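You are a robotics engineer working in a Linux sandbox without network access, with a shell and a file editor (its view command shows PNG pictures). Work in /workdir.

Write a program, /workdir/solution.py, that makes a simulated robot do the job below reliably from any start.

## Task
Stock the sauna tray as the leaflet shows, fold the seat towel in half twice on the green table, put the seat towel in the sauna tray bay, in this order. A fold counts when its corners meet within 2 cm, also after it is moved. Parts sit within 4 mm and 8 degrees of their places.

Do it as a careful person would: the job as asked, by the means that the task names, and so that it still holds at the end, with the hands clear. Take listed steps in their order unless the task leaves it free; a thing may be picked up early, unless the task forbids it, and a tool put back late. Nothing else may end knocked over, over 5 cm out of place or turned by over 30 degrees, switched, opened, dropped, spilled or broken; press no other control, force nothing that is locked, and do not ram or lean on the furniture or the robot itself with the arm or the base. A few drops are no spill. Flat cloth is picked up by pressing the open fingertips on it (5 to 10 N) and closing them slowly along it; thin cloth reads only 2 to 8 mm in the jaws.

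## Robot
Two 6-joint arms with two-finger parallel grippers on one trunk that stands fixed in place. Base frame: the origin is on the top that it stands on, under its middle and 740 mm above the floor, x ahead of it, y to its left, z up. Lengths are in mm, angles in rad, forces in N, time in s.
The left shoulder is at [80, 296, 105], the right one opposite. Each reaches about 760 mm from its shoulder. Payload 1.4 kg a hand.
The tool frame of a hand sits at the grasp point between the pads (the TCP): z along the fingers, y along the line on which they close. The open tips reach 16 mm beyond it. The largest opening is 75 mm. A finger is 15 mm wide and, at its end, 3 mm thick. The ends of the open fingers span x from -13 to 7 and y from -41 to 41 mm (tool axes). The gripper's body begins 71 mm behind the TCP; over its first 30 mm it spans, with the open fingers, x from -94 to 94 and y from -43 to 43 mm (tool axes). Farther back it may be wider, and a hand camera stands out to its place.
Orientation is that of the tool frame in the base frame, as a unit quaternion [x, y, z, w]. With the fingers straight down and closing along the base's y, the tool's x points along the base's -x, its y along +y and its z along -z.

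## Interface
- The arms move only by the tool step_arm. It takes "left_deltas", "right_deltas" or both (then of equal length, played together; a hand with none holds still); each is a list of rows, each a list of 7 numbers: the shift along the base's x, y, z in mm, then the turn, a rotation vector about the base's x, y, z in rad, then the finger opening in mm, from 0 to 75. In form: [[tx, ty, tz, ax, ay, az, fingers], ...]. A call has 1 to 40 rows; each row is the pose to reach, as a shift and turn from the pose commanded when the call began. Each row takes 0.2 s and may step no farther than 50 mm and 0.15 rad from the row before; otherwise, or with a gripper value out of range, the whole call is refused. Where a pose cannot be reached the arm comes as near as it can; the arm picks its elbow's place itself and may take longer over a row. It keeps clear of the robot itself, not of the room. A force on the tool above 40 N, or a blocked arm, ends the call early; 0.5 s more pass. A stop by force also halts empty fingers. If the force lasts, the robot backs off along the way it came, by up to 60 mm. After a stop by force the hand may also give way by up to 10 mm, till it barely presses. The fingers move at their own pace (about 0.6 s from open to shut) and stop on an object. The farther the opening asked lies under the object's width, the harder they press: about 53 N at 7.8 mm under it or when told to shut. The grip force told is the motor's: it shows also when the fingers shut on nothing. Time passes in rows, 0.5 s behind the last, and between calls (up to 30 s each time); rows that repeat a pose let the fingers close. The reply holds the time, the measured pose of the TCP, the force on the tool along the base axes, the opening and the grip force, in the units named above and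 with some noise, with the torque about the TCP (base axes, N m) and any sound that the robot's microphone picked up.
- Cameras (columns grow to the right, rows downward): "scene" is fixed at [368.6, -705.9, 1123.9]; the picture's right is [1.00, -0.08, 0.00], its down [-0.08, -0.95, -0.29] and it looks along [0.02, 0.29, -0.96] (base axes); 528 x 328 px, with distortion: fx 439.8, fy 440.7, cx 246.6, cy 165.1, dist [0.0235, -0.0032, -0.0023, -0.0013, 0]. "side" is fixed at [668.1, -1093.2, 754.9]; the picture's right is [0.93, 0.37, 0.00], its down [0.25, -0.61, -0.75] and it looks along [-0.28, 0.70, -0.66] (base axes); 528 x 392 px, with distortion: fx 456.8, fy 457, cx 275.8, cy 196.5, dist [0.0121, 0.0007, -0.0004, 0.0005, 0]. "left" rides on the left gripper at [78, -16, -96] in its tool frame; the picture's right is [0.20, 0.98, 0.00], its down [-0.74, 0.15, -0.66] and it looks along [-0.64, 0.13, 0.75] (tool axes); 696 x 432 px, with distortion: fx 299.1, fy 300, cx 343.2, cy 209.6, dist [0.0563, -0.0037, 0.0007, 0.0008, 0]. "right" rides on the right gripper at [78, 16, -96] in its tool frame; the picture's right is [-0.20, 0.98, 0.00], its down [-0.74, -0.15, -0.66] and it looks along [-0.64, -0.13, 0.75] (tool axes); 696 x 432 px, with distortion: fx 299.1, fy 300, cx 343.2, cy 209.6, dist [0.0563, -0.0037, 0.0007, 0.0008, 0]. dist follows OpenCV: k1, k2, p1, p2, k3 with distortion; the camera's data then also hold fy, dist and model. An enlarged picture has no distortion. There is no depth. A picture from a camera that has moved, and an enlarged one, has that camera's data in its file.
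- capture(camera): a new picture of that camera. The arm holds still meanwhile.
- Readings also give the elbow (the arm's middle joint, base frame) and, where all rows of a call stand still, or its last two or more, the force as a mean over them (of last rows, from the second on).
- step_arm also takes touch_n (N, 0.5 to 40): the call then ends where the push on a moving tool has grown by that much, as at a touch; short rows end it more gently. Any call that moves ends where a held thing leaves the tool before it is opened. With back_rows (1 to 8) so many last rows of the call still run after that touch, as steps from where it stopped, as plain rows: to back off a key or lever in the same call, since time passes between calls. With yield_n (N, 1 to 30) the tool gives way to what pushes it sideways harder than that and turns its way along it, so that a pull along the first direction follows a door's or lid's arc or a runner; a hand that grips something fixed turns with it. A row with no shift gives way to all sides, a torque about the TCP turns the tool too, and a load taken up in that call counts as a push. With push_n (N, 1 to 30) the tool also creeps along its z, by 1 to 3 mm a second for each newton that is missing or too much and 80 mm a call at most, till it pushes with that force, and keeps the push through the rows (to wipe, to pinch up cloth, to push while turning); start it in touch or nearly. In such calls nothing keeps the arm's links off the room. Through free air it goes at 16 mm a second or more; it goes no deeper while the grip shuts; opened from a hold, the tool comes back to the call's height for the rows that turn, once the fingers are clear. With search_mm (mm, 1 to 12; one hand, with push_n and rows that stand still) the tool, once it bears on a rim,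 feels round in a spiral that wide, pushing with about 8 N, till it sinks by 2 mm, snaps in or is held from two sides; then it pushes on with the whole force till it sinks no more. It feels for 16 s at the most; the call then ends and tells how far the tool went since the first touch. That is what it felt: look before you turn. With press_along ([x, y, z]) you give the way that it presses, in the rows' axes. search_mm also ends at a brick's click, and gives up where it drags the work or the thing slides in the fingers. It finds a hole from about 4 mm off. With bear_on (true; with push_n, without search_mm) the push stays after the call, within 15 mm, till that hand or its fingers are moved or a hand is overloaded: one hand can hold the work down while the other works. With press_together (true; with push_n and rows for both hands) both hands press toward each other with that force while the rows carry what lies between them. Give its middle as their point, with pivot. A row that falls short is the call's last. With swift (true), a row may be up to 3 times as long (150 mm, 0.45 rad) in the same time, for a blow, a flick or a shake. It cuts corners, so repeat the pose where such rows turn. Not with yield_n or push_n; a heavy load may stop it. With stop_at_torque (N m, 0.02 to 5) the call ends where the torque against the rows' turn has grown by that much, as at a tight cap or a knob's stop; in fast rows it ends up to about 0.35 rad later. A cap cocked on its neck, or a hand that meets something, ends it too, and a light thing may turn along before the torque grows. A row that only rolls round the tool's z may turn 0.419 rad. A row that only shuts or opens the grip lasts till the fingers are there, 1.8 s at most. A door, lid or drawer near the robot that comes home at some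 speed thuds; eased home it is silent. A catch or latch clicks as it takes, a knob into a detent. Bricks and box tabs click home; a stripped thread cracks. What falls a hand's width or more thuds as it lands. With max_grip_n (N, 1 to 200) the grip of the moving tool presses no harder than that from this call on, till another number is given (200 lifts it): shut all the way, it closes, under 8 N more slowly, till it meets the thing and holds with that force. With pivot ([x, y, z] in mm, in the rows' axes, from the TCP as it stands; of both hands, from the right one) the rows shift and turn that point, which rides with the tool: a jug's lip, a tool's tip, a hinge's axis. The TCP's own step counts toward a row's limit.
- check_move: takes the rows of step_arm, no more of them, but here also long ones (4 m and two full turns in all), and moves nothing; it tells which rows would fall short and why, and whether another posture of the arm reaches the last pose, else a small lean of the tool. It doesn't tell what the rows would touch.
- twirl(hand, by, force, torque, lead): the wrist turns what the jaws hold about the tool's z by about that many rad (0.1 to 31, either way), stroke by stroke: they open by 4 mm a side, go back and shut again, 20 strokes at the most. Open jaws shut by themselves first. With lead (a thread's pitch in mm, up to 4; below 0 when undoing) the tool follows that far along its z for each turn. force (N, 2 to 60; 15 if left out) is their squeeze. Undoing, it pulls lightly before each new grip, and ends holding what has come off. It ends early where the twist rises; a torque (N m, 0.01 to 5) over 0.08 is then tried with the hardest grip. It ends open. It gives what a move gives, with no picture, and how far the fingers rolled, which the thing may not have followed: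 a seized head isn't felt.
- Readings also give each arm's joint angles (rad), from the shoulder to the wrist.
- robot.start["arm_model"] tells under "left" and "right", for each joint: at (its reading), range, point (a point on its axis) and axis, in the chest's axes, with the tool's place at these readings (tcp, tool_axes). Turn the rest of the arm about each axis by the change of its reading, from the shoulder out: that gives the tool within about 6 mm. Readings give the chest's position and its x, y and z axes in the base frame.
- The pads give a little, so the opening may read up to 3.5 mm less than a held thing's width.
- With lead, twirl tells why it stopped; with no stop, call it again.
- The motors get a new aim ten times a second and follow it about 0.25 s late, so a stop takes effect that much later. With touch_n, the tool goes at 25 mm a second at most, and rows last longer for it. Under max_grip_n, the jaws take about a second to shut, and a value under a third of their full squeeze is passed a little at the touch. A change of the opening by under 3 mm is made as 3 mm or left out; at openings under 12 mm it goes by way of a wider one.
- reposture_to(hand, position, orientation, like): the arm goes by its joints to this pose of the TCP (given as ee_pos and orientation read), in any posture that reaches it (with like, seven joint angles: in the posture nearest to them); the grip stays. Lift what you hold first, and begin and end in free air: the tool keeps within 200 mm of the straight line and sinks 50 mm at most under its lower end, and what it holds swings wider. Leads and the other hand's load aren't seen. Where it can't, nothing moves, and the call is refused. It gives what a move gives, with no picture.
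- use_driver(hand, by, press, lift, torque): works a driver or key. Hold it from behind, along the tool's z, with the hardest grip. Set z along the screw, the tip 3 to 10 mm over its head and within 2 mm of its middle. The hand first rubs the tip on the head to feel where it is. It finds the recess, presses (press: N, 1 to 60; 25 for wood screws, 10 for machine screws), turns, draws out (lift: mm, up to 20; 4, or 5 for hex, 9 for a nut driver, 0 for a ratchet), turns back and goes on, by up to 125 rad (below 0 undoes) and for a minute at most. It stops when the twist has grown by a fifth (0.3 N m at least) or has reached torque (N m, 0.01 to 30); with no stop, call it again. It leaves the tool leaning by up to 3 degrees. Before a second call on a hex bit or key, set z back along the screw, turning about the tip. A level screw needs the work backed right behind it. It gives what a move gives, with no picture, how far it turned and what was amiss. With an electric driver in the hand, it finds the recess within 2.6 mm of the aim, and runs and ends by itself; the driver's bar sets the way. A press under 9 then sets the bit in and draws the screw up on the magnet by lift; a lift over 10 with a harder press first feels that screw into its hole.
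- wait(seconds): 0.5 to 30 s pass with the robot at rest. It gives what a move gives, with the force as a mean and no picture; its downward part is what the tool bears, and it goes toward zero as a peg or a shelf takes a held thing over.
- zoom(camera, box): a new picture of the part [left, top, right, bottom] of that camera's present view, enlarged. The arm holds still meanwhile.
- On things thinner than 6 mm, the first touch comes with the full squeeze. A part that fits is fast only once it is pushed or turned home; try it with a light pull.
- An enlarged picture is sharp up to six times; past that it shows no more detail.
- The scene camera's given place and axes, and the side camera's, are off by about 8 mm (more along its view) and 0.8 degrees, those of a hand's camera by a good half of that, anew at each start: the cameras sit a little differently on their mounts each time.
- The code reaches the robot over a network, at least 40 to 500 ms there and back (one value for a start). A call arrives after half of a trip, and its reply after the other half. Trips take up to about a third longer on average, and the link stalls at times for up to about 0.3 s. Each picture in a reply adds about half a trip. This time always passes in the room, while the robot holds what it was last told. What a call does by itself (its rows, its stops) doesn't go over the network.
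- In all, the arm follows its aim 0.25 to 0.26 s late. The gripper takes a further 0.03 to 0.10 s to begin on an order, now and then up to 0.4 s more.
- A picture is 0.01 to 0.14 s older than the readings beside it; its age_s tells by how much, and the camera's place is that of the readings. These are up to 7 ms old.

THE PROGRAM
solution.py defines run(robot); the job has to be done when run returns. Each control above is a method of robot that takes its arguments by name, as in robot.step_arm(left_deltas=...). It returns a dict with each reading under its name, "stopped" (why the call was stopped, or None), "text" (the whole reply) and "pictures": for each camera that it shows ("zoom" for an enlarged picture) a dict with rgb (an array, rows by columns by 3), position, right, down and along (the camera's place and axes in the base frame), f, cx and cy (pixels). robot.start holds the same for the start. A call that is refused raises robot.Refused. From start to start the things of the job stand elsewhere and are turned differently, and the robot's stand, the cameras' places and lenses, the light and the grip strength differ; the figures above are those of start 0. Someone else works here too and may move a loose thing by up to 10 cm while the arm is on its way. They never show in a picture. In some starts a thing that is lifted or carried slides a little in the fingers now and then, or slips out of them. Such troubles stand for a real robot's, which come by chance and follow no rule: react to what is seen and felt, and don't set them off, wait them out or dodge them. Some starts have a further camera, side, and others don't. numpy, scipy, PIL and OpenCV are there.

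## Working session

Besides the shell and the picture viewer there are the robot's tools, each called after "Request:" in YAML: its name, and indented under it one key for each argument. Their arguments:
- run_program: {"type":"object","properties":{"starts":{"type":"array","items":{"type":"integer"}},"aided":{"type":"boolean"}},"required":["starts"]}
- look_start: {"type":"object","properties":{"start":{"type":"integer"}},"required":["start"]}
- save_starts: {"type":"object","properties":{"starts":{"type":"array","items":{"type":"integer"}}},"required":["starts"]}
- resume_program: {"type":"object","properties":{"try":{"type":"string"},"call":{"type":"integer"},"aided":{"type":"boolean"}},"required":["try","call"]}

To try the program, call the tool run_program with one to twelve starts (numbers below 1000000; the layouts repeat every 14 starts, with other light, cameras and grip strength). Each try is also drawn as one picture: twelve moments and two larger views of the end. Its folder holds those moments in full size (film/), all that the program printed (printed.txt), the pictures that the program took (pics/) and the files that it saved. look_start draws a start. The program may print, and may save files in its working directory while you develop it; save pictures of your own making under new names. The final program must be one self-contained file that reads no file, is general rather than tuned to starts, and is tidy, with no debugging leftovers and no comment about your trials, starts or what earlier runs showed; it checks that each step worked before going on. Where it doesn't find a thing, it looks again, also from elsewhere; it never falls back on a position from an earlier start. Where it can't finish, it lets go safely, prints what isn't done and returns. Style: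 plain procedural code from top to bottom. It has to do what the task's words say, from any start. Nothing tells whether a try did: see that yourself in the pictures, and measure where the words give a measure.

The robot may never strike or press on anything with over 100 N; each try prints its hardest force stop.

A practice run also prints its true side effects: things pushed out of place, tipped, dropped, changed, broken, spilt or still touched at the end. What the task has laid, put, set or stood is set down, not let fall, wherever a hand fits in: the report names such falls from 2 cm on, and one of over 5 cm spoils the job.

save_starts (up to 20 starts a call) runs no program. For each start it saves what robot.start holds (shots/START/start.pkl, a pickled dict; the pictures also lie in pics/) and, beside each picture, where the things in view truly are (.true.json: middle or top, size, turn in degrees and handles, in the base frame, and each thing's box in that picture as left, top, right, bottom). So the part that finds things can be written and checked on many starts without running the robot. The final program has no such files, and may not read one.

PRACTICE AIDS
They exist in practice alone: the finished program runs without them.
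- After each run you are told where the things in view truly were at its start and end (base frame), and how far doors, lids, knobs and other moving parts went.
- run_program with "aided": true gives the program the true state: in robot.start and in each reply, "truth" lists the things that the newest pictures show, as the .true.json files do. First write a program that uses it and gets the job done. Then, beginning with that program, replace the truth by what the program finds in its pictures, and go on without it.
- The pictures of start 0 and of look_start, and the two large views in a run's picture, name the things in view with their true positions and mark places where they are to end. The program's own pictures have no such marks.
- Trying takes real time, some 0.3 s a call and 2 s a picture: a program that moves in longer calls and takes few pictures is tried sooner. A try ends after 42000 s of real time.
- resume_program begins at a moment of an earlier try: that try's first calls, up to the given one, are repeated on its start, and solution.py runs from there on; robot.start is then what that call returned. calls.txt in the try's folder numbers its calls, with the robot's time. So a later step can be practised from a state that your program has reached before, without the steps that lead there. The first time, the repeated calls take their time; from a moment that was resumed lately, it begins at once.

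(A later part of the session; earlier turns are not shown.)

```bash
cd /workdir && cat dev/src/30_vision.py dev/src/40_arms.py
```

```text
# ---------------------------------------------------------------- pictures

def make_view(picture, green=(-0.08, -0.28, 4.8), doubt=0.18):
    """A picture without distortion, with its lens, its given pose and its colours relative to the table's.

    The table's colour is looked for within the doubt of the given green.
    """
    lens = np.array([[picture["f"], 0, picture["cx"]], [0, picture.get("fy", picture["f"]), picture["cy"]], [0, 0, 1]])
    rgb, hidden = picture["rgb"].astype(np.float32), np.zeros(picture["rgb"].shape[:2], np.uint8)
    if "dist" in picture:
        maps = cv2.initUndistortRectifyMap(lens, np.array(picture["dist"], float), None, lens, hidden.shape[::-1], cv2.CV_32FC1)
        rgb = cv2.remap(rgb, *maps, cv2.INTER_LINEAR, borderMode=cv2.BORDER_REPLICATE)
        hidden = cv2.remap(hidden, *maps, cv2.INTER_NEAREST, borderValue=1)
    rgb = cv2.GaussianBlur(rgb, (0, 0), 0.7)
    pose = shift(*picture["position"])
    pose[:3, :3] = Rotation.from_matrix(np.array([picture["right"], picture["down"], picture["along"]]).T).as_matrix()
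    log = np.log(rgb + 8)
    colour = np.dstack([log[..., 0] - log[..., 1], log[..., 2] - log[..., 1], log.mean(2)])
    samples = colour[::3, ::3]
    for reach in (doubt, doubt, 0.08):
        table = (norm(samples[..., :2] - green[:2], axis=2) < reach) & (samples[..., 2] > 3.6)
        green = np.median(samples[table], 0) if table.mean() > 0.02 else np.float32(green)
    return SimpleNamespace(rgb=rgb, lens=lens, pose=pose, green=green, colour=colour - green, size=np.array(rgb.shape[1::-1]),
                           hidden=hidden, floor=-np.inf, likeness={}, scale=lens[0, 0] / (abs(pose[2, 3]) + 100))


def to_pixels(view, points):
    """Pixels of points that are given in the camera's frame."""
    return points[..., :2] / np.maximum(points[..., 2:], 1) * view.lens.diagonal()[:2] + view.lens[:2, 2]


def project(view, points):
    return to_pixels(view, apply(inv(view.pose), np.asarray(points, float)))


def unproject(view, pixels, height):
    """Where the pixels' rays meet a level plane."""
    flat = (np.asarray(pixels, float) - view.lens[:2, 2]) / view.lens.diagonal()[:2]
    rays = np.concatenate([flat, np.ones_like(flat[..., :1])], -1) @ view.pose[:3, :3].T
    return view.pose[:3, 3] + rays * (height - view.pose[2, 3]) / np.minimum(rays[..., 2:], -1e-3)


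def sample(image, pixels, outside=0):
    if not pixels.size:
        return np.zeros(pixels.shape[:-1] + image.shape[2:])
    rows = pixels.reshape(-1, pixels.shape[-2], 2).astype(np.float32)
    values = [cv2.remap(image, block, None, cv2.INTER_LINEAR, borderValue=(outside,) * 4)
              for block in np.split(rows, range(30000, len(rows), 30000))]
    return np.concatenate(values).reshape(pixels.shape[:-1] + image.shape[2:])


def hide(view, points):
    """Mark the picture as covered by the convex body with these vertices."""
    local = apply(inv(view.pose), points)
    if (local[:, 2] > 5).sum() > 2:
        hull = cv2.convexHull(np.clip(to_pixels(view, local[local[:, 2] > 5]), -30000, 30000).astype(np.int32))
        cv2.fillConvexPoly(view.hidden, hull, 1)
        cv2.polylines(view.hidden, [hull], True, 1, 3)


def in_sight(view, pixels):
    return sample(view.hidden.astype(np.float32), pixels, 1) < 0.01


def roughness(view):
    """From 0 to 1, how speckled or ribbed the picture is within a few millimetres of each pixel."""
    light = np.uint8(np.clip(128 + 60 * view.colour[..., 2], 0, 255))
    size = 2 * int(min(4.5 * view.scale, 12)) + 1
    ripple = cv2.medianBlur(cv2.absdiff(light, cv2.medianBlur(light, size)), size)
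    return np.clip((ripple.astype(np.float32) - 1) / 3, 0, 1)


def likeness(view, name):
    """From 0 to 1, how much each pixel looks like the named colour in any light or shade."""
    if name not in view.likeness:
        target = np.array(COLOURS[name], np.float32)
        spread = 0.07 + 0.22 * norm(target[:2] - GREY)
        off = (view.colour - target) / np.float32([spread, spread, 0.5])
        off[..., 2] *= np.where((off[..., 2] < 0) & (target[2] > 0.2), 0.7, 1)
        if norm(target[:2] - GREY) < 0.2:
            off[..., 0] *= np.where(off[..., 0] > 0, 0.5, 1)
        view.likeness[name] = 1 / (1 + ((off ** 2).sum(2) / 3) ** 2)
        if target[2] > 0.4:
            view.likeness[name] = np.maximum(view.likeness[name], np.float32(0.7) * (view.rgb[..., :2].min(2) > 246))
        if name in ROUGH and view.scale > 0.9:
            view.likeness[name] *= 1 - 0.6 * abs(roughness(view) - ROUGH[name])
    return view.likeness[name]


def colour_scores(view, thing, poses, thinning=1):
    """For each pose, how well the thing's colours are found inside its outline and not round it."""
    if not 0 < len(poses) <= 3000:
        blocks = [colour_scores(view, thing, poses[i:i + 3000], thinning) for i in range(0, len(poses), 3000)]
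        return np.concatenate([np.zeros(0), *blocks])
    skin = thing.skin[np.random.default_rng(0).permutation(len(thing.skin))[::thinning]]
    colours = skin[:, 7].astype(int)
    maps = {i: likeness(view, list(COLOURS)[i]) for i in set(colours)}
    local = inv(view.pose) @ poses
    points = apply(local, skin[:, :3])
    pixels = to_pixels(view, points)
    normals = skin[:, 3:6] @ np.swapaxes(local[:, :3, :3], 1, 2)
    facing = np.maximum(-(normals * unit(points)).sum(-1), 0) * skin[:, 6]
    seen = facing * in_sight(view, pixels)
    areas = np.array([(0.4 * facing + 0.6 * seen)[:, colours == i].sum(1) + 1 for i in maps])
    matches = np.array([(sample(maps[i], pixels[:, colours == i]) * seen[:, colours == i]).sum(1) for i in maps])
    inside = (matches / areas ** 0.6).sum(0) / (areas ** 0.4).sum(0)

    outward = rings([(1, 0)], 12)[:, :2]
    extreme = np.take_along_axis(pixels, (pixels @ outward.T).argmax(1)[..., None], 1)
    margin = np.sqrt(thinning ** 0.5 * skin[:, 6].mean()) * view.lens[0, 0] / np.maximum(points[:, :1, 2:], 20)
    ring = extreme + margin * outward
    ring = np.hstack([ring + share * (np.roll(ring, 1, 1) - ring) for share in (0, 0.25, 0.5, 0.75)])
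    same = np.max(list(maps.values()), 0) * (1 - view.hidden)
    return inside - 0.6 * sample(same, ring, 0.2).mean(1)


def outline(view, thing, pose):
    """Rows of point and direction, in the thing's frame, along the edges that it shows in the view."""
    if thing.edges is not None:
        return thing.edges
    local = inv(view.pose) @ pose
    flat = [to_pixels(view, apply(local, piece)).astype(np.float32) for piece in thing.pieces]
    hulls = [cv2.convexHull(pixels, returnPoints=False)[:, 0] for pixels in flat]
    rows = []
    for i, piece in enumerate(thing.pieces):
        loop = piece[np.r_[hulls[i], hulls[i][0]]]
        along = np.r_[0, np.cumsum(norm(np.diff(to_pixels(view, apply(local, loop)), axis=0), axis=1))]
        at = np.linspace(0, along[-1], 120 if i == 0 else 40, endpoint=False)
        points = np.stack([np.interp(at, along, axis) for axis in loop.T], 1)
        directions = unit(np.diff(loop, axis=0))[np.searchsorted(along, at, "right") - 1]
        others = [flat[j][hulls[j]] for j in range(len(flat)) if j != i]
        free = [all(cv2.pointPolygonTest(other, (float(u), float(v)), True) < -1 for other in others)
                for u, v in to_pixels(view, apply(local, points))]
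        rows.append(np.c_[points, directions][free])
    rows = np.vstack(rows)
    return rows[apply(pose, rows[:, :3])[:, 2] > view.floor]


def edge_pixels(view, edges, pose):
    """The edges' pixels and their unit directions along and across."""
    pixels = project(view, apply(pose, edges[:, :3]))
    along = unit(project(view, apply(pose, edges[:, :3] + 0.1 * edges[:, 3:])) - pixels)
    return pixels, along, along[:, ::-1] * [1, -1]


def edge_scores(view, edges, poses, blur):
    """For poses close to the first, how well their edges fall on the picture's."""
    image = cv2.GaussianBlur(np.log(view.rgb + 12), (0, 0), blur)
    gx, gy = blur * cv2.Sobel(image, -1, 1, 0), blur * cv2.Sobel(image, -1, 0, 1)
    xx, xy, yy = (gx * gx).sum(2), (gx * gy).sum(2), (gy * gy).sum(2)
    field = np.dstack([xx - yy, 2 * xy]) * ((1 - view.hidden) / (xx + yy + 0.3))[..., None]
    angle = 2 * heading(edge_pixels(view, edges, poses[0])[2])
    found = sample(field, project(view, apply(poses, edges[:, :3])))
    return (found[..., 0] @ np.cos(angle) + found[..., 1] @ np.sin(angle)) / len(edges)


def fit_edges(view, thing, pose, expected, doubt, reach):
    """Move a pose till the thing's edges lie on the picture's, searching about reach pixels across them.

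    Gives the pose, the information that the picture holds about it, and the share of the edges
    in sight that was found.
    """
    length = 2 if thing.edges is not None else np.clip(3 * view.scale, 2, 7)
    for width in np.geomspace(reach, 1, 10):
        edges = outline(view, thing, pose)
        pixels, along, across = edge_pixels(view, edges, pose)
        steps = np.arange(-2.5 * width - 1.5, 2.5 * width + 1.6, 0.5)
        lines = pixels[:, None] + across[:, None] * steps[:, None]
        profile = np.mean([sample(view.rgb, lines + k * along[:, None]) for k in np.linspace(-length, length, 7)], 0)
        change, grey = profile[:, 2:] - profile[:, :-2], unit(profile[:, 1:-1] + 8)
        lighter = (change * grey).sum(2, keepdims=True)
        slope = np.hypot(lighter[..., 0], 2 * norm(change - lighter * grey, axis=2)) / np.sqrt(profile.mean((1, 2)) + 10)[:, None]
        before, middle, after = slope[:, :-2], slope[:, 1:-1], slope[:, 2:]
        peaks = (middle >= before) * (middle >= after) * np.sqrt(middle) * np.exp(-0.5 * (steps[2:-2] / width) ** 2)
        best = np.arange(len(edges)), peaks.argmax(1)
        bend = np.minimum(before[best] - 2 * middle[best] + after[best], -1e-6)
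        offset = steps[2:-2][best[1]] + np.clip(0.25 * (before[best] - after[best]) / bend, -0.5, 0.5)
        seen = in_sight(view, lines[:, [0, -1]]).all(1)
        weight = seen * (peaks[best] > 0) * np.minimum(middle[best] / 0.7, 1) ** 2 / (1 + (1.5 * offset / width) ** 2)
        nudged = project(view, apply(pose @ to_pose(np.eye(6) * 1e-4), edges[:, :3]))
        jacobian = ((nudged - pixels) * across).sum(-1).T / 1e-4
        trust = (1 if thing.edges is not None else 0.25 / (1 + (0.5 * view.scale) ** 2)) / width
        information = trust * jacobian.T @ (jacobian * weight[:, None])
        pull = trust * jacobian.T @ (weight * offset) - inv(doubt) @ to_vector(inv(expected) @ pose)
        pose = pose @ to_pose(np.linalg.solve(information + inv(doubt), pull))
    return pose, information, weight.sum() / max(seen.sum(), 20)


def doubt_about(pose, centre, shifts, turns):
    """The covariance, in the pose's frame, of shifts along and turns about the axes of the pose centre."""
    spread = np.r_[np.broadcast_to(shifts, 3), np.broadcast_to(turns, 3)]
    moves = to_vector(inv(pose) @ centre @ to_pose(np.diag(spread) * 1e-3) @ inv(centre) @ pose) * 1e3
    return moves.T @ moves


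DRAWS = np.vstack([np.zeros(6), np.random.default_rng(0).normal(size=(399, 6))])


def locate(view, thing, expected, doubt):
    """Find a thing near its expected pose; doubt is that pose's covariance in its own frame."""
    pose, spread = expected, np.linalg.cholesky(doubt + 1e-10 * np.eye(6))
    for scale in (1.4, 0.7, 0.35, 0.2):
        poses = pose @ to_pose(scale * np.roll(DRAWS, int(scale * 10), 1) @ spread.T)
        cost = (to_vector(inv(expected) @ poses) @ inv(spread).T) ** 2
        pose = poses[(colour_scores(view, thing, poses) - 0.004 * cost.sum(1)).argmax()]
    if thing.edges is not None:
        for scale, blur in ((0.3, 4), (0.15, 3), (0.07, 2)):
            poses = pose @ to_pose(scale * np.vstack([np.roll(DRAWS, k, 1) for k in range(3)]) @ spread.T)
            pose = poses[edge_scores(view, thing.edges, poses, blur).argmax()]
    pose, information, share = fit_edges(view, thing, pose, expected, doubt + 1e-10 * np.eye(6), 4)
    return SimpleNamespace(pose=pose, information=information, share=share,
                           colour=colour_scores(view, thing, pose[None])[0])


# ---------------------------------------------------------------- the real arms and their cameras

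class Trouble(Exception):
    """A step did not work."""


# An arm's errors: offsets of its six joints, a shift of its foot, and shift and turn of its camera on the mount.
ERROR_SPREAD = np.r_[[0.012] * 3, [0.04] * 3, [4] * 3, 4, 4, 7, [0.008] * 3]
MID_POSTURE = np.array([-0.2, 0.07, 1.73, 1.34, 1.57, -0.2])


def foot_shift(hand, errors):
    """The foot's shift, reckoned so that the joints' offsets leave the tool in place in the middle of its reach."""
    drift = links(hand, MID_POSTURE + errors[:6])[3] - links(hand, MID_POSTURE)[3]
    return shift(*errors[6:9] - drift[:3, 3])


def true_links(job, hand, q):
    errors = job.arms[hand].errors
    return foot_shift(hand, errors) @ np.array(links(hand, q + errors[:6]))


def joints_for(job, hand, T):
    """The joint readings at which the tool truly has this pose."""
    errors = job.arms[hand].errors
    return inverse_kinematics(hand, inv(foot_shift(hand, errors)) @ T) - errors[:6]


def joints_now(job, hand):
    return np.delete(job.reading[hand + "_joint angles"], 2)


def tool_now(job, hand):
    return true_links(job, hand, joints_now(job, hand))[3]


def mount(job, hand):
    return job.arms[hand].mount @ to_pose(job.arms[hand].errors[9:])


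def gap(job, hand):
    return job.reading[hand + "_finger_gap"]


def holding(job):
    """Whether the right hand's opening still fits the part that it took."""
    return job.load is not None and job.load.width - 6 < gap(job, "right") < job.load.width + 3


def body_now(job, hand):
    """The convex pieces of an arm as it stands."""
    *arm, tool = true_links(job, hand, joints_now(job, hand))
    pieces = [moved(T, balls) for T, balls in zip(arm, LINK_SPHERES)] + [moved(shift(*arm_foot(hand)), FOOT_SPHERES)]
    return [moved(tool, balls) for balls in hand_spheres(hand, gap(job, hand))] + pieces


def play(job, paths, openings=None, **options):
    """Run paths of joint readings, one row for each posture. Gives why they were stopped, if they were."""
    count = len(next(iter(paths.values())))
    for first in range(0, count, 20):
        rows = {}
        for hand, path in paths.items():
            start, poses = links(hand, joints_now(job, hand))[3], links(hand, path[first:first + 20])[3]
            fingers = np.broadcast_to((openings or {}).get(hand, job.arms[hand].opening), count)[first:first + 20]
            rows[hand] = np.c_[poses[:, :3, 3] - start[:3, 3], to_vector(poses @ inv(start))[:, 3:], fingers]
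            job.arms[hand].opening = fingers[-1]
        lead = int(max(max(norm(row[0, :3]) / 48, norm(row[0, 3:6]) / 0.14) for row in rows.values()))
        ramp = np.c_[np.outer(np.arange(1, lead + 1) / (lead + 1), np.ones(6)), np.ones(lead)]
        deltas = {hand + "_deltas": np.vstack([ramp * row[0], row]).tolist() for hand, row in rows.items()}
        try:
            job.reading = job.robot.step_arm(**deltas, **options)
        except job.robot.Refused as refusal:
            raise Trouble(f"the robot refused a move ({refusal})") from None
        if job.load and not holding(job):
            raise Trouble(f"the {job.load.name} slipped in the fingers")
        if job.reading["stopped"]:
            return job.reading["stopped"]
    return None


def paced(paths, step):
    """The paths in as many even rows as it takes for no tool to go faster than step in a row."""
    length = 0
    for hand, path in paths.items():
        poses = links(hand, path)[3]
        moves = to_vector(inv(poses[:-1]) @ poses[1:])
        turns = np.maximum(norm(moves[:, 3:], axis=1), 0.7 * abs(np.diff(path, axis=0)).max(1))
        length = np.maximum(length, np.maximum(norm(moves[:, :3], axis=1), 320 * turns) + 1e-6)
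    along = np.r_[0, np.cumsum(length)]
    at = np.linspace(0, along[-1], int(along[-1] / step) + 2)[1:]
    return {hand: np.stack([np.interp(at, along, joint) for joint in path.T], 1) for hand, path in paths.items()}


def reachable(job, hand, poses):
    """The joint path through these tool poses."""
    path = joints_for(job, hand, poses)
    if np.maximum(joint_room(path), joint_room(path + [0, 0, 0.2, 0, 0, 0])).min() < -0.02:
        raise Trouble(f"the {hand} hand can't reach along its way")
    return path


def straight(job, hand, *goals):
    """The joint path that takes the tool along straight lines through these poses."""
    corners = [tool_now(job, hand), *goals]
    return reachable(job, hand, np.vstack([blend(a, b, 12) for a, b in zip(corners, corners[1:])]))


def follow(job, paths, step=30, openings=None):
    """Go along joint paths on which nothing should be met."""
    stopped = play(job, paced(paths, step), openings)
    if stopped:
        raise Trouble(f"the arm {stopped.split(';')[0]}")
    for hand, path in paths.items():
        if norm((true_links(job, hand, path[-1])[3] - tool_now(job, hand))[:3, 3]) > 30:
            raise Trouble(f"the {hand} arm fell short of its goal")


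def settle(job, hand, goal, tolerance=0.8, tries=4):
    """Make up for the joints' friction till the tool stands at the goal."""
    for _ in range(tries):
        error = to_vector(inv(goal) @ tool_now(job, hand))
        if max(norm(error[:3]), 80 * norm(error[3:])) < tolerance:
            break
        follow(job, {hand: straight(job, hand, goal)}, 15)


def set_fingers(job, hand, openings, **options):
    openings = np.atleast_1d(openings)
    return play(job, {hand: np.tile(joints_now(job, hand), (len(openings), 1))}, {hand: openings}, **options)


def look(job, camera, points=None):
    """A view from a camera, enlarged on the points if there are any, with its true pose and the robot masked out."""
    whole = job.cameras[camera]
    if points is None:
        view = make_view(job.robot.capture(camera=camera)["pictures"][camera], whole.green, 0.13)
    else:
        whole.pose = job.scene_pose if camera == "scene" else tool_now(job, camera) @ mount(job, camera)
        pixels = np.clip(project(whole, points), 0, whole.size)
        half = whole.size / 2 * np.clip((np.ptp(pixels, axis=0) / whole.size).max(), 1 / 6, 1)
        middle = np.clip((pixels.min(0) + pixels.max(0)) / 2, half, whole.size - half)
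        box = np.clip(np.r_[middle - half, middle + half], 0, np.tile(whole.size, 2)).tolist()
        view = make_view(job.robot.zoom(camera=camera, box=box)["pictures"]["zoom"], whole.green, 0.13)
    view.pose = job.scene_pose if camera == "scene" else tool_now(job, camera) @ mount(job, camera)
    if points is not None:
        view.scale = view.lens[0, 0] / norm(np.mean(points, 0) - view.pose[:3, 3])
    directions = unit(grid(*[(-1, 0, 1)] * 3))
    for hand in SIDE:
        pieces = body_now(job, hand)
        for balls in pieces[:5] if hand == camera else pieces:
            margin = 1.5 if hand == camera else 10
            hide(view, (balls[:, None, :3] + (balls[:, None, 3:] + margin) * directions).reshape(-1, 3))
    return view
```

```bash
cd /workdir && cat dev/src/50_planning.py dev/src/70_grasps.py dev/src/99_run.py
```

```text
# ---------------------------------------------------------------- keeping clear

def solid(pose, size, radius=0.0):
    """A box with rounded upright edges that stands on the pose."""
    return SimpleNamespace(inverse=inv(pose @ shift(0, 0, size[2] / 2)).astype(np.float32),
                           half=np.float32(size) / 2, radius=np.float32(radius))


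def part_solid(name, pose):
    part = PARTS[name]
    return solid(pose, part.size, part.size[0] / 2 if part.round else 2)


def pocket_pose(job, name):
    return job.tray @ shift(*PARTS[name].pocket, TRAY_FLOOR)


def tray_solids(job):
    """The block with the pockets and the three walls of the bay."""
    width, depth, top = TRAY_SIZE
    wall, block = (width - BAY_SIZE[0]) / 2, depth / 2 + BAY_MIDDLE[1] - BAY_SIZE[1] / 2
    boxes = [(0, (block - depth) / 2, width, block), (0, (depth - wall) / 2, width, wall),
             ((width - wall) / 2, 0, wall, depth), ((wall - width) / 2, 0, wall, depth)]
    return [solid(job.tray @ shift(x, y, 0), (*size, top)) for x, y, *size in boxes]


def ground(job, points):
    """The height of table, bay or pocket block under the points."""
    flat = (points[..., :2] - job.tray[:2, 3]) @ job.tray[:2, :2]
    in_bay = (abs(flat - BAY_MIDDLE) < np.array(BAY_SIZE) / 2).all(-1)
    return np.where(in_bay, TRAY_FLOOR, TRAY_SIZE[2] * (abs(flat) < np.array(TRAY_SIZE[:2]) / 2).all(-1))


def solids_but(job, *names):
    """The room, the tray, the towel and the parts, without the named ones. A lost part may be in its pocket."""
    lying = [name for name in PARTS if not job.load or name != job.load.name]
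    things = {name: part_solid(name, job.poses.get(name, pocket_pose(job, name))) for name in lying}
    things.update(job.fixtures, towel=job.towel)
    return [thing for name, thing in things.items() if thing and name not in names] + tray_solids(job)


def distance(balls, solids):
    """How far each set of spheres stays from the solids."""
    centres = balls[..., :3].reshape(-1, 3).astype(np.float32)
    nearest = np.full(len(centres), 200, np.float32)
    for thing in solids:
        x, y, z = abs(thing.inverse[:3, :3] @ centres.T + thing.inverse[:3, 3:]) - thing.half[:, None]
        x, y = x + thing.radius, y + thing.radius
        flat = np.sqrt(np.maximum(x, 0) ** 2 + np.maximum(y, 0) ** 2) + np.minimum(np.maximum(x, y), 0) - thing.radius
        outside = np.sqrt(np.maximum(flat, 0) ** 2 + np.maximum(z, 0) ** 2)
        nearest = np.minimum(nearest, outside + np.minimum(np.maximum(flat, z), 0))
    return (nearest.reshape(balls.shape[:-1]) - balls[..., 3]).min(-1)


def apart(balls, others):
    """How far each set of spheres stays from another."""
    a, b = balls[..., :3], others[..., :3]
    squares = (a ** 2).sum(-1)[..., None] + (b ** 2).sum(-1)[..., None, :] - 2 * a @ np.swapaxes(b, -1, -2)
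    return (np.sqrt(np.maximum(squares, 0)) - balls[..., 3:] - others[..., None, :, 3]).min((-1, -2))


def own_clearance(job, hand, q, opening, solids, load=None):
    """How far the arm and its load (spheres in the tool's frame) stay from solids and itself; and all its spheres."""
    upper, fore, wrist, tool = true_links(job, hand, np.nan_to_num(q))
    fingers = moved(tool, np.vstack(hand_spheres(hand, opening) + ([] if load is None else [load])))
    base = moved(upper, LINK_SPHERES[0])
    arm = np.concatenate([fingers, moved(fore, LINK_SPHERES[1]), moved(wrist, LINK_SPHERES[2])], -2)
    return np.min([distance(arm, solids), 2 * distance(base[..., 1:, :], solids),
                   apart(fingers, base[..., LINK_SPHERES[0][:, 2] < 180, :]) - 2,
                   apart(fingers, moved(shift(*arm_foot(hand)), FOOT_SPHERES)) + 3,
                   400 * joint_room(q)], 0), np.concatenate([arm, base], -2)


def clearance(job, hand, q, opening, solids, load=None):
    """How far the arm and its load stay from everything, in each posture."""
    room, whole = own_clearance(job, hand, q, opening, solids, load)
    floor = np.minimum(ground(job, whole[..., 0, :]), TRAY_FLOOR)
    other = np.vstack(body_now(job, OTHER[hand])[4:])[::2]
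    return np.min([room, (whole[..., 2] - whole[..., 3]).min(-1) + 6 - floor, apart(whole[..., ::3, :], other) - 15], 0)


def stations(path):
    """Postures along a joint path, closer together near its ends, and about how far the tool has gone at each."""
    along = 350 * np.r_[0, np.cumsum(norm(np.diff(path, axis=0) * [1, 1, 1, 0.7, 0.7, 0.4], axis=1))] + np.linspace(0, 1, len(path))
    near = np.minimum([0, 4, 10, 19, 32], along[-1] * np.arange(5) / 26)
    at = np.r_[near, np.linspace(near[-1], along[-1] - near[-1], 22)[1:-1], along[-1] - near[::-1]]
    return np.c_[np.stack([np.interp(at, along, joint) for joint in path.T], 1), at]


def route(job, hand, start, goal, opening, solids, load=None):
    """A joint path that bends round whatever stands between two postures."""
    share = np.linspace(0, 1, 41)
    line = start + np.sin(share[:, None] * np.pi / 2) ** 2 * (goal - start)
    bends = np.sin(np.pi * np.outer(share, [1, 2, 3]))
    ends = clearance(job, hand, line[[0, -1]], opening, solids, load)
    if ends[1] < -3:
        raise Trouble(f"no room for the {hand} arm at its goal")
    rng, best = np.random.default_rng(0), np.zeros((3, 6))
    for attempt, spread in enumerate([0, 0.06, 0.12, 0.08, 0.04, 0.03] + [0.3, 0.15, 0.08, 0.04] * 5):
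        weights = best * rng.uniform(0.7, 1, (50 if spread else 1, 1, 1))
        weights += spread * rng.normal(size=weights.shape) * [[1], [0.5], [0.3]]
        weights[0] = best
        paths = np.array([stations(path) for path in line + bends @ weights])
        paths, gone = paths[..., :6], paths[..., 6]
        wanted = np.minimum(np.minimum(ends[0] + 0.25 * gone, ends[1] + 0.25 * (gone[:, -1:] - gone)), 28)
        room = clearance(job, hand, paths, opening, solids, load)
        lack = np.maximum(wanted - room, 0) + 3 * np.maximum(np.minimum(wanted, 8) - room, 0)
        tool = true_links(job, hand, paths)[3][..., :3, 3]
        risk = np.maximum(tool[..., 2] - 320, 0) / 10 + (0 if load is None else np.maximum(40 - on_table(job, tool), 0) / 5)
        i = ((lack ** 2 + risk ** 2).sum(1) + 300 * (weights ** 2).sum((1, 2))).argmin()
        best, enough = weights[i], 25 if attempt == 0 else 6 if attempt == 25 else 16
        if (attempt == 0 or attempt % 4 == 1 < attempt) and (room[i] > np.minimum(wanted[i] - 4, enough)).all():
            if clearance(job, hand, paced({hand: paths[i]}, 8)[hand], opening, solids, load).min() > min(*ends, 8) - 2.5:
                return paths[i]
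    raise Trouble(f"no free way for the {hand} arm")


def travel(job, hand, goal, opening=None, load=None):
    """Take the arm to a posture; an opening is made on the way."""
    wide = max(gap(job, hand), opening or 0)
    path = route(job, hand, joints_now(job, hand), goal, wide, solids_but(job), load)
    follow(job, {hand: path}, 33, None if opening is None else {hand: opening})


def outlook(cameras, points):
    """How well hand cameras see the points: all of them past the shut fingers, and from steeply above."""
    x, y, z = np.moveaxis(apply(inv(cameras), points), -1, 0)
    free = np.minimum.reduce([1.05 * z - abs(x), y + 0.66 * z, np.maximum(abs(x) - 0.12 * z, 0) - 0.1 * z - y])
    seen = np.minimum(free / 60, 0.3)
    return seen.mean(1) + seen.min(1) + unit(cameras[:, None, :3, 3] - points)[..., 2].mean(1)


def viewpoints(job, hand, point, near, far, spread=None):
    """Postures in which the hand is well clear and its camera sees a point past the fingers.

    With points that are spread round it, only those that overlook them well are given, the best first.
    """
    low, high, count = [-0.7, -0.6, -1.1, near, -0.3, -0.5], [0.7, 1.0, 1.1, far, 0.3, -0.2], 2500
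    if spread is not None:
        low, high, count = [-0.7, -0.6, -1.9, near, -0.65, -0.45], [0.7, 1.2, 1.9, far, 0.65, -0.1], 20000
    yaw, tilt, roll, reach, column, row = np.random.default_rng(1).uniform(low, high, (count, 6)).T
    tools = tool_at(np.zeros((count, 3)), heading(point - arm_foot(hand)) + yaw, tilt, roll)
    sight_line = reach[:, None] * unit(np.c_[column, row, np.ones(count)])
    tools[:, :3, 3] = point - apply(tools @ mount(job, hand), sight_line[:, None])[:, 0]
    q = joints_for(job, hand, tools)
    usable = (joint_room(q) > 0.1) & (q[:, 1] > -0.6) & (tools[:, 2, 3] > 140)
    q = q[usable]
    if spread is not None:
        q = q[np.argsort(-outlook(tools[usable] @ mount(job, hand), spread))[:600]]
    room = clearance(job, hand, q, 75, solids_but(job))
    q = q[room > np.clip(room.max(initial=0) - 8, 10, 35)]
    if not len(q):
        raise Trouble(f"the {hand} camera can't get a view")
    return q


def nearest(postures, q):
    return postures[abs(postures - q).max(1).argmin()]


# ---------------------------------------------------------------- choosing grasps

PICK_PLAY, RELEASE_PLAY = 16, 12


def grasps_of(name):
    """The ways to take a part: tool poses in its frame, the widths between the pads, and how much each is worth."""
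    part = PARTS[name]
    top = part.size[2] - (32 if part.round else 8)
    sides = np.arange(1 if part.round else 4 // len(part.turns)) * np.pi / 2
    side, tilt, height, offset = grid(sides, np.radians(np.arange(-180, 180, 6)), np.arange(top, 10, -8), [-1, 0, 1]).T
    across = abs(np.sin(side)) > 0.5
    width, face = np.where(across, *part.size[:2]), np.where(across, *part.size[1::-1])
    wide = (face > 38) & (not part.round)
    tools = turn(2, side) @ shift(offset * np.where(wide, face / 2 - 11, 20.5 - face / 2), 0, height) @ turn(1, -tilt) @ DOWN
    body = moved(tools, np.vstack(hand_spheres("right", 0)[4:]))
    fits = (distance(body, [part_solid(name, np.eye(4))]) > 10) & ((offset == 0) | wide | (offset * np.sin(tilt) < -0.6))
    worth = -2.0 * across - 1.5 * abs(offset) - 0.06 * abs(height - 0.6 * part.size[2])
    return SimpleNamespace(tool=tools[fits], width=width[fits], worth=worth[fits])


def some(grasps, chosen):
    return SimpleNamespace(**{key: values[chosen] for key, values in vars(grasps).items()})


def backed_off(tool, length):
    return tool @ shift(0, 0, -np.asarray(length))


def rate_grasps(job, name, grasps, poses, play_room, solids):
    """For each pose of the part and each grasp, the best tool pose and a score for the room that it has.

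    The hand has to come along its fingers, open by play_room, and rise or sink with the part.
    """
    tools = poses[:, None, None] @ turn(2, PARTS[name].turns)[:, None] @ grasps.tool
    q = joints_for(job, "right", tools)
    scores = np.full(tools.shape[:3], -np.inf)
    at = np.nonzero((joint_room(q) > 0.06) & (q[..., 1] > -0.8) & (abs(q[..., 4] - np.pi / 2) < 1.25) & (tools[..., 2, 2] < 0.15))
    room = np.full(len(at[0]), 16.0)
    for back, up in ((0, 0), (0, 38), (55, 0), (28, 0), (0, 19)):
        for width in set(grasps.width):
            i = np.nonzero((room > 0) & (grasps.width[at[2]] == width))[0]
            if len(i):
                way = joints_for(job, "right", shift(0, 0, up) @ backed_off(tools[at][i], back))
                room[i] = np.minimum(room[i], clearance(job, "right", way, min(width + play_room * (up == 0), 75), solids))
    strain = 3 * abs(q[at][:, 4] - np.pi / 2) + 0.7 * abs(q[at][:, 5])
    strain += 4 * (joint_room(joints_for(job, "right", shift(0, 0, 65) @ tools[at])) < 0)
    scores[at] = np.where(room > 3, room - strain, -np.inf)
    best = scores.argmax(1)[:, None]
    return np.take_along_axis(tools, best[..., None, None], 1)[:, 0], np.take_along_axis(scores, best, 1)[:, 0]


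def rate_picks(job, name, grasps, *ignored):
    tools, scores = rate_grasps(job, name, grasps, job.poses[name][None], PICK_PLAY, solids_but(job, name, *ignored))
    lever = norm((tools[0, :, :3, 3] - middle_of(PARTS[name], job.poses[name]))[:, :2], axis=1)
    q = joints_for(job, "right", tools[0])
    failed = sum(abs(q - barred).max(1) < 0.2 for barred in job.barred)
    return tools[0], scores[0] - 0.05 * lever - 6 * failed


def rate_insertions(job, name, grasps, *ignored):
    """Like rate_grasps, for the pocket; the hand camera has to see the part's foot."""
    tools, scores = rate_grasps(job, name, grasps, pocket_pose(job, name)[None], RELEASE_PLAY, solids_but(job, name, *ignored))
    foot = inv(grasps.tool @ mount(job, "right"))[:, :3, 3]
    slope = foot[:, 1] / np.maximum(foot[:, 2], 1)
    tilt = np.arccos(np.clip(-grasps.tool[:, 2, 2], -1, 1))
    return tools[0], np.where((slope > -0.55) & (slope < -0.1), scores[0] - 2 * tilt, -np.inf)


def both(a, b):
    """The score of two things that both have to go well."""
    return 0.8 * np.minimum(a, b) + 0.2 * np.maximum(a, b)


def best_few(scores, count):
    return np.argsort(-scores)[:min(count, np.isfinite(scores).sum())]


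def flattened(job, name, pose):
    """The nearest pose in which the part rests squarely on what is under it."""
    part = PARTS[name]
    axis = abs(pose[2, :3]).argmax()
    up = np.eye(3)[axis] * np.sign(pose[2, axis]) if axis == 2 or not part.round else unit(pose[2, :3] * [1, 1, 0])
    rest = to_pose(np.r_[0, 0, 0, Rotation.align_vectors([0, 0, 1], pose[:3, :3] @ up)[0].as_rotvec()]) @ pose
    middle = middle_of(part, pose)
    rest[:3, 3] += [*middle[:2], ground(job, middle) + part.size[axis] / 2] - middle_of(part, rest)
    return rest


def free_spots(job, name, stance, shunned):
    """Some poses on the open table or in the bay, well away from the shunned solids, where the part can be set down."""
    part = PARTS[name]
    places = places_round(arm_foot("right"), 570, 15)
    places[:, 2] = ground(job, places)
    within = abs(norm(places[:, :2] - arm_foot("right")[:2], axis=1) - 355) < 215
    places = places[within & (on_table(job, places) > 70) & (places[:, 2] <= TRAY_FLOOR) & (places[:, 0] > 50)]
    stance = shift(*-middle_of(part, stance) * [1, 1, 0] - [0, 0, apply(stance, part.pieces[0])[:, 2].min()]) @ stance
    poses = shift(*job.rng.choice(places, 2500).T) @ turn(2, job.rng.uniform(0, 2 * np.pi, 2500)) @ stance
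    skin = moved(poses, np.c_[part.skin[::9, :3], np.zeros(len(part.skin[::9]))])
    return poses[(distance(skin, solids_but(job, name)) > 25) & (distance(skin, shunned) > 110)][:400]


def rate_relays(job, name, grasps, takers, onward, spots):
    """For each of the takers, where best to set the part down for a grasp that has a good onward score."""
    tools, scores = np.zeros_like(grasps.tool), np.full(len(onward), -np.inf)
    seconds, solids = best_few(onward, 12), solids_but(job, name)
    if len(seconds) and len(takers) and len(spots):
        again = both(rate_grasps(job, name, some(grasps, seconds), spots, PICK_PLAY, solids)[1], onward[seconds]).max(1)
        kept = np.argsort(-again)[:6000 // len(takers)]
        sets, set_scores = rate_grasps(job, name, some(grasps, takers), spots[kept], PICK_PLAY, solids)
        total = both(set_scores + grasps.worth[takers], again[kept, None]) - 1 - 4 * (spots[kept, :1, 3] < 60)
        tools[takers], scores[takers] = sets[total.argmax(0), np.arange(len(takers))], total.max(0)
    return tools, scores


def plan_move(job, name, shunned=(), held=None):
    """The grasp and tool poses that take a part to its pocket, or else to a spot where it can be taken better.

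    With solids to shun, the part is only to be moved out of their way. With held, the grasp is already made.
    """
    grasps = grasps_of(name)
    if held is None:
        pose = job.poses[name]
        picks, pick_scores = rate_picks(job, name, grasps)
    else:
        pose = tool_now(job, "right") @ held
        grasps.tool[0], grasps.width[0], grasps.worth[0] = inv(held), round(gap(job, "right")) + 2, 0
        picks, pick_scores = pose @ grasps.tool, np.where(np.arange(len(grasps.tool)), -np.inf, 10)
    places, direct = rate_insertions(job, name, grasps)
    direct, takers = direct + grasps.worth, best_few(pick_scores + grasps.worth, 40)
    options = [] if shunned else [(places, direct, True)]
    for stage in range(4):
        if options and max(both(pick_scores, scores).max() for _, scores, _ in options) > min(6, direct.max() - 2) - 2 * stage:
            break
        upright = free_spots(job, name, np.eye(4), shunned)
        if stage % 2 == 0 or pose[2, 2] > 0.9:
            options.append((*rate_relays(job, name, grasps, takers, direct, upright), False))
        else:
            lying = flattened(job, name, pose)
            tools = shift(0, 0, -ground(job, lying[:3, 3])) @ lying @ turn(2, PARTS[name].turns)[:, None] @ grasps.tool
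            from_above = np.nonzero(((tools[..., 2, 2] < -0.6) & (tools[..., 2, 3] > 15)).any(0) & (grasps.tool[:, 2, 2] < 0.1))[0]
            standing = rate_relays(job, name, grasps, job.rng.permutation(from_above)[:80], direct, upright)[1]
            options.append((*rate_relays(job, name, grasps, takers, standing, free_spots(job, name, lying, shunned)), False))
    places, scores, pocket = max(options, key=lambda option: both(pick_scores, option[1]).max())
    i = both(pick_scores, scores).argmax()
    return SimpleNamespace(name=name, score=both(pick_scores, scores)[i], grasp=grasps.tool[i], width=grasps.width[i],
                           pick=picks[i], rest=places[i] @ inv(grasps.tool[i]), pocket=pocket)


def plan_step(job, name):
    """The next move towards stocking a part: its own, or that of a neighbour that leaves the arm no room."""
    grasps = grasps_of(name)
    loose = [other for other in job.poses if other != name and other not in job.stocked]
    for rate, least in ((rate_insertions, 0), (rate_picks, 2)):
        now = rate(job, name, grasps)[1].max()
        enough = min(rate(job, name, grasps, *loose)[1].max() - 1, 7) if now < least else now
        if enough > now + 2:
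            in_the_way = set(loose)
            for other in loose:
                if rate(job, name, grasps, *in_the_way - {other})[1].max() > enough:
                    in_the_way.remove(other)
            for other in sorted(in_the_way):
                aside = plan_move(job, other, [part_solid(each, job.poses[each]) for each in (name, other)])
                if aside.score > now:
                    return aside
    plan = plan_move(job, name)
    if not np.isfinite(plan.score):
        raise Trouble(f"the hand has no way to take the {name}")
    return plan


# ---------------------------------------------------------------- the job

def prepare(job):
    """Clear the scene camera's view, find everything, and learn the right arm's errors."""
    if tool_now(job, "right")[1, 3] > -450:
        rise(job, "right")
    follow(job, {"right": np.array([joints_now(job, "right"), PARKED["right"]])})
    survey(job)
    shift_world(job, calibrate(job) @ inv(job.tray))


def finish_towel(job):
    """Fold the towel and lay it in the bay, going on from however it lies."""
    free_hands(job)
    stow(job, fold_towel(job))


def persist(job, step, tries):
    """Do a step, and begin it again when it goes wrong."""
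    for _ in range(tries - 1):
        try:
            return step(job)
        except Trouble as trouble:
            print(f"Trying again: {trouble}.")
    step(job)


def give_up(job, trouble):
    """Put down what the hands hold, take them out of the way, and tell what is left to do."""
    with suppress(Trouble):
        if job.load:
            lower(job, "right", shift(0, 0, -load_pose(job)[2, 3] - 30) @ tool_now(job, "right"))
            let_go(job, job.load.width + PICK_PLAY)
        free_hands(job)
    undone = [f"the {name} is not stocked" for name in PARTS if name not in job.stocked]
    undone += ["the towel is not folded twice"] * (job.folds < 2) + ["the towel is not laid in the bay"]
    print(f"Stopped because {trouble}. Not done: {'; '.join(undone)}.")


def run(robot):
    job = begin(robot)
    try:
        persist(job, prepare, 3)
        for name in PARTS:
            stock(job, name)
        persist(job, prepare_desk, 3)
        persist(job, finish_towel, 10)
        print("The tray is stocked, and the folded towel lies in its bay.")
    except Trouble as trouble:
        give_up(job, trouble)
```

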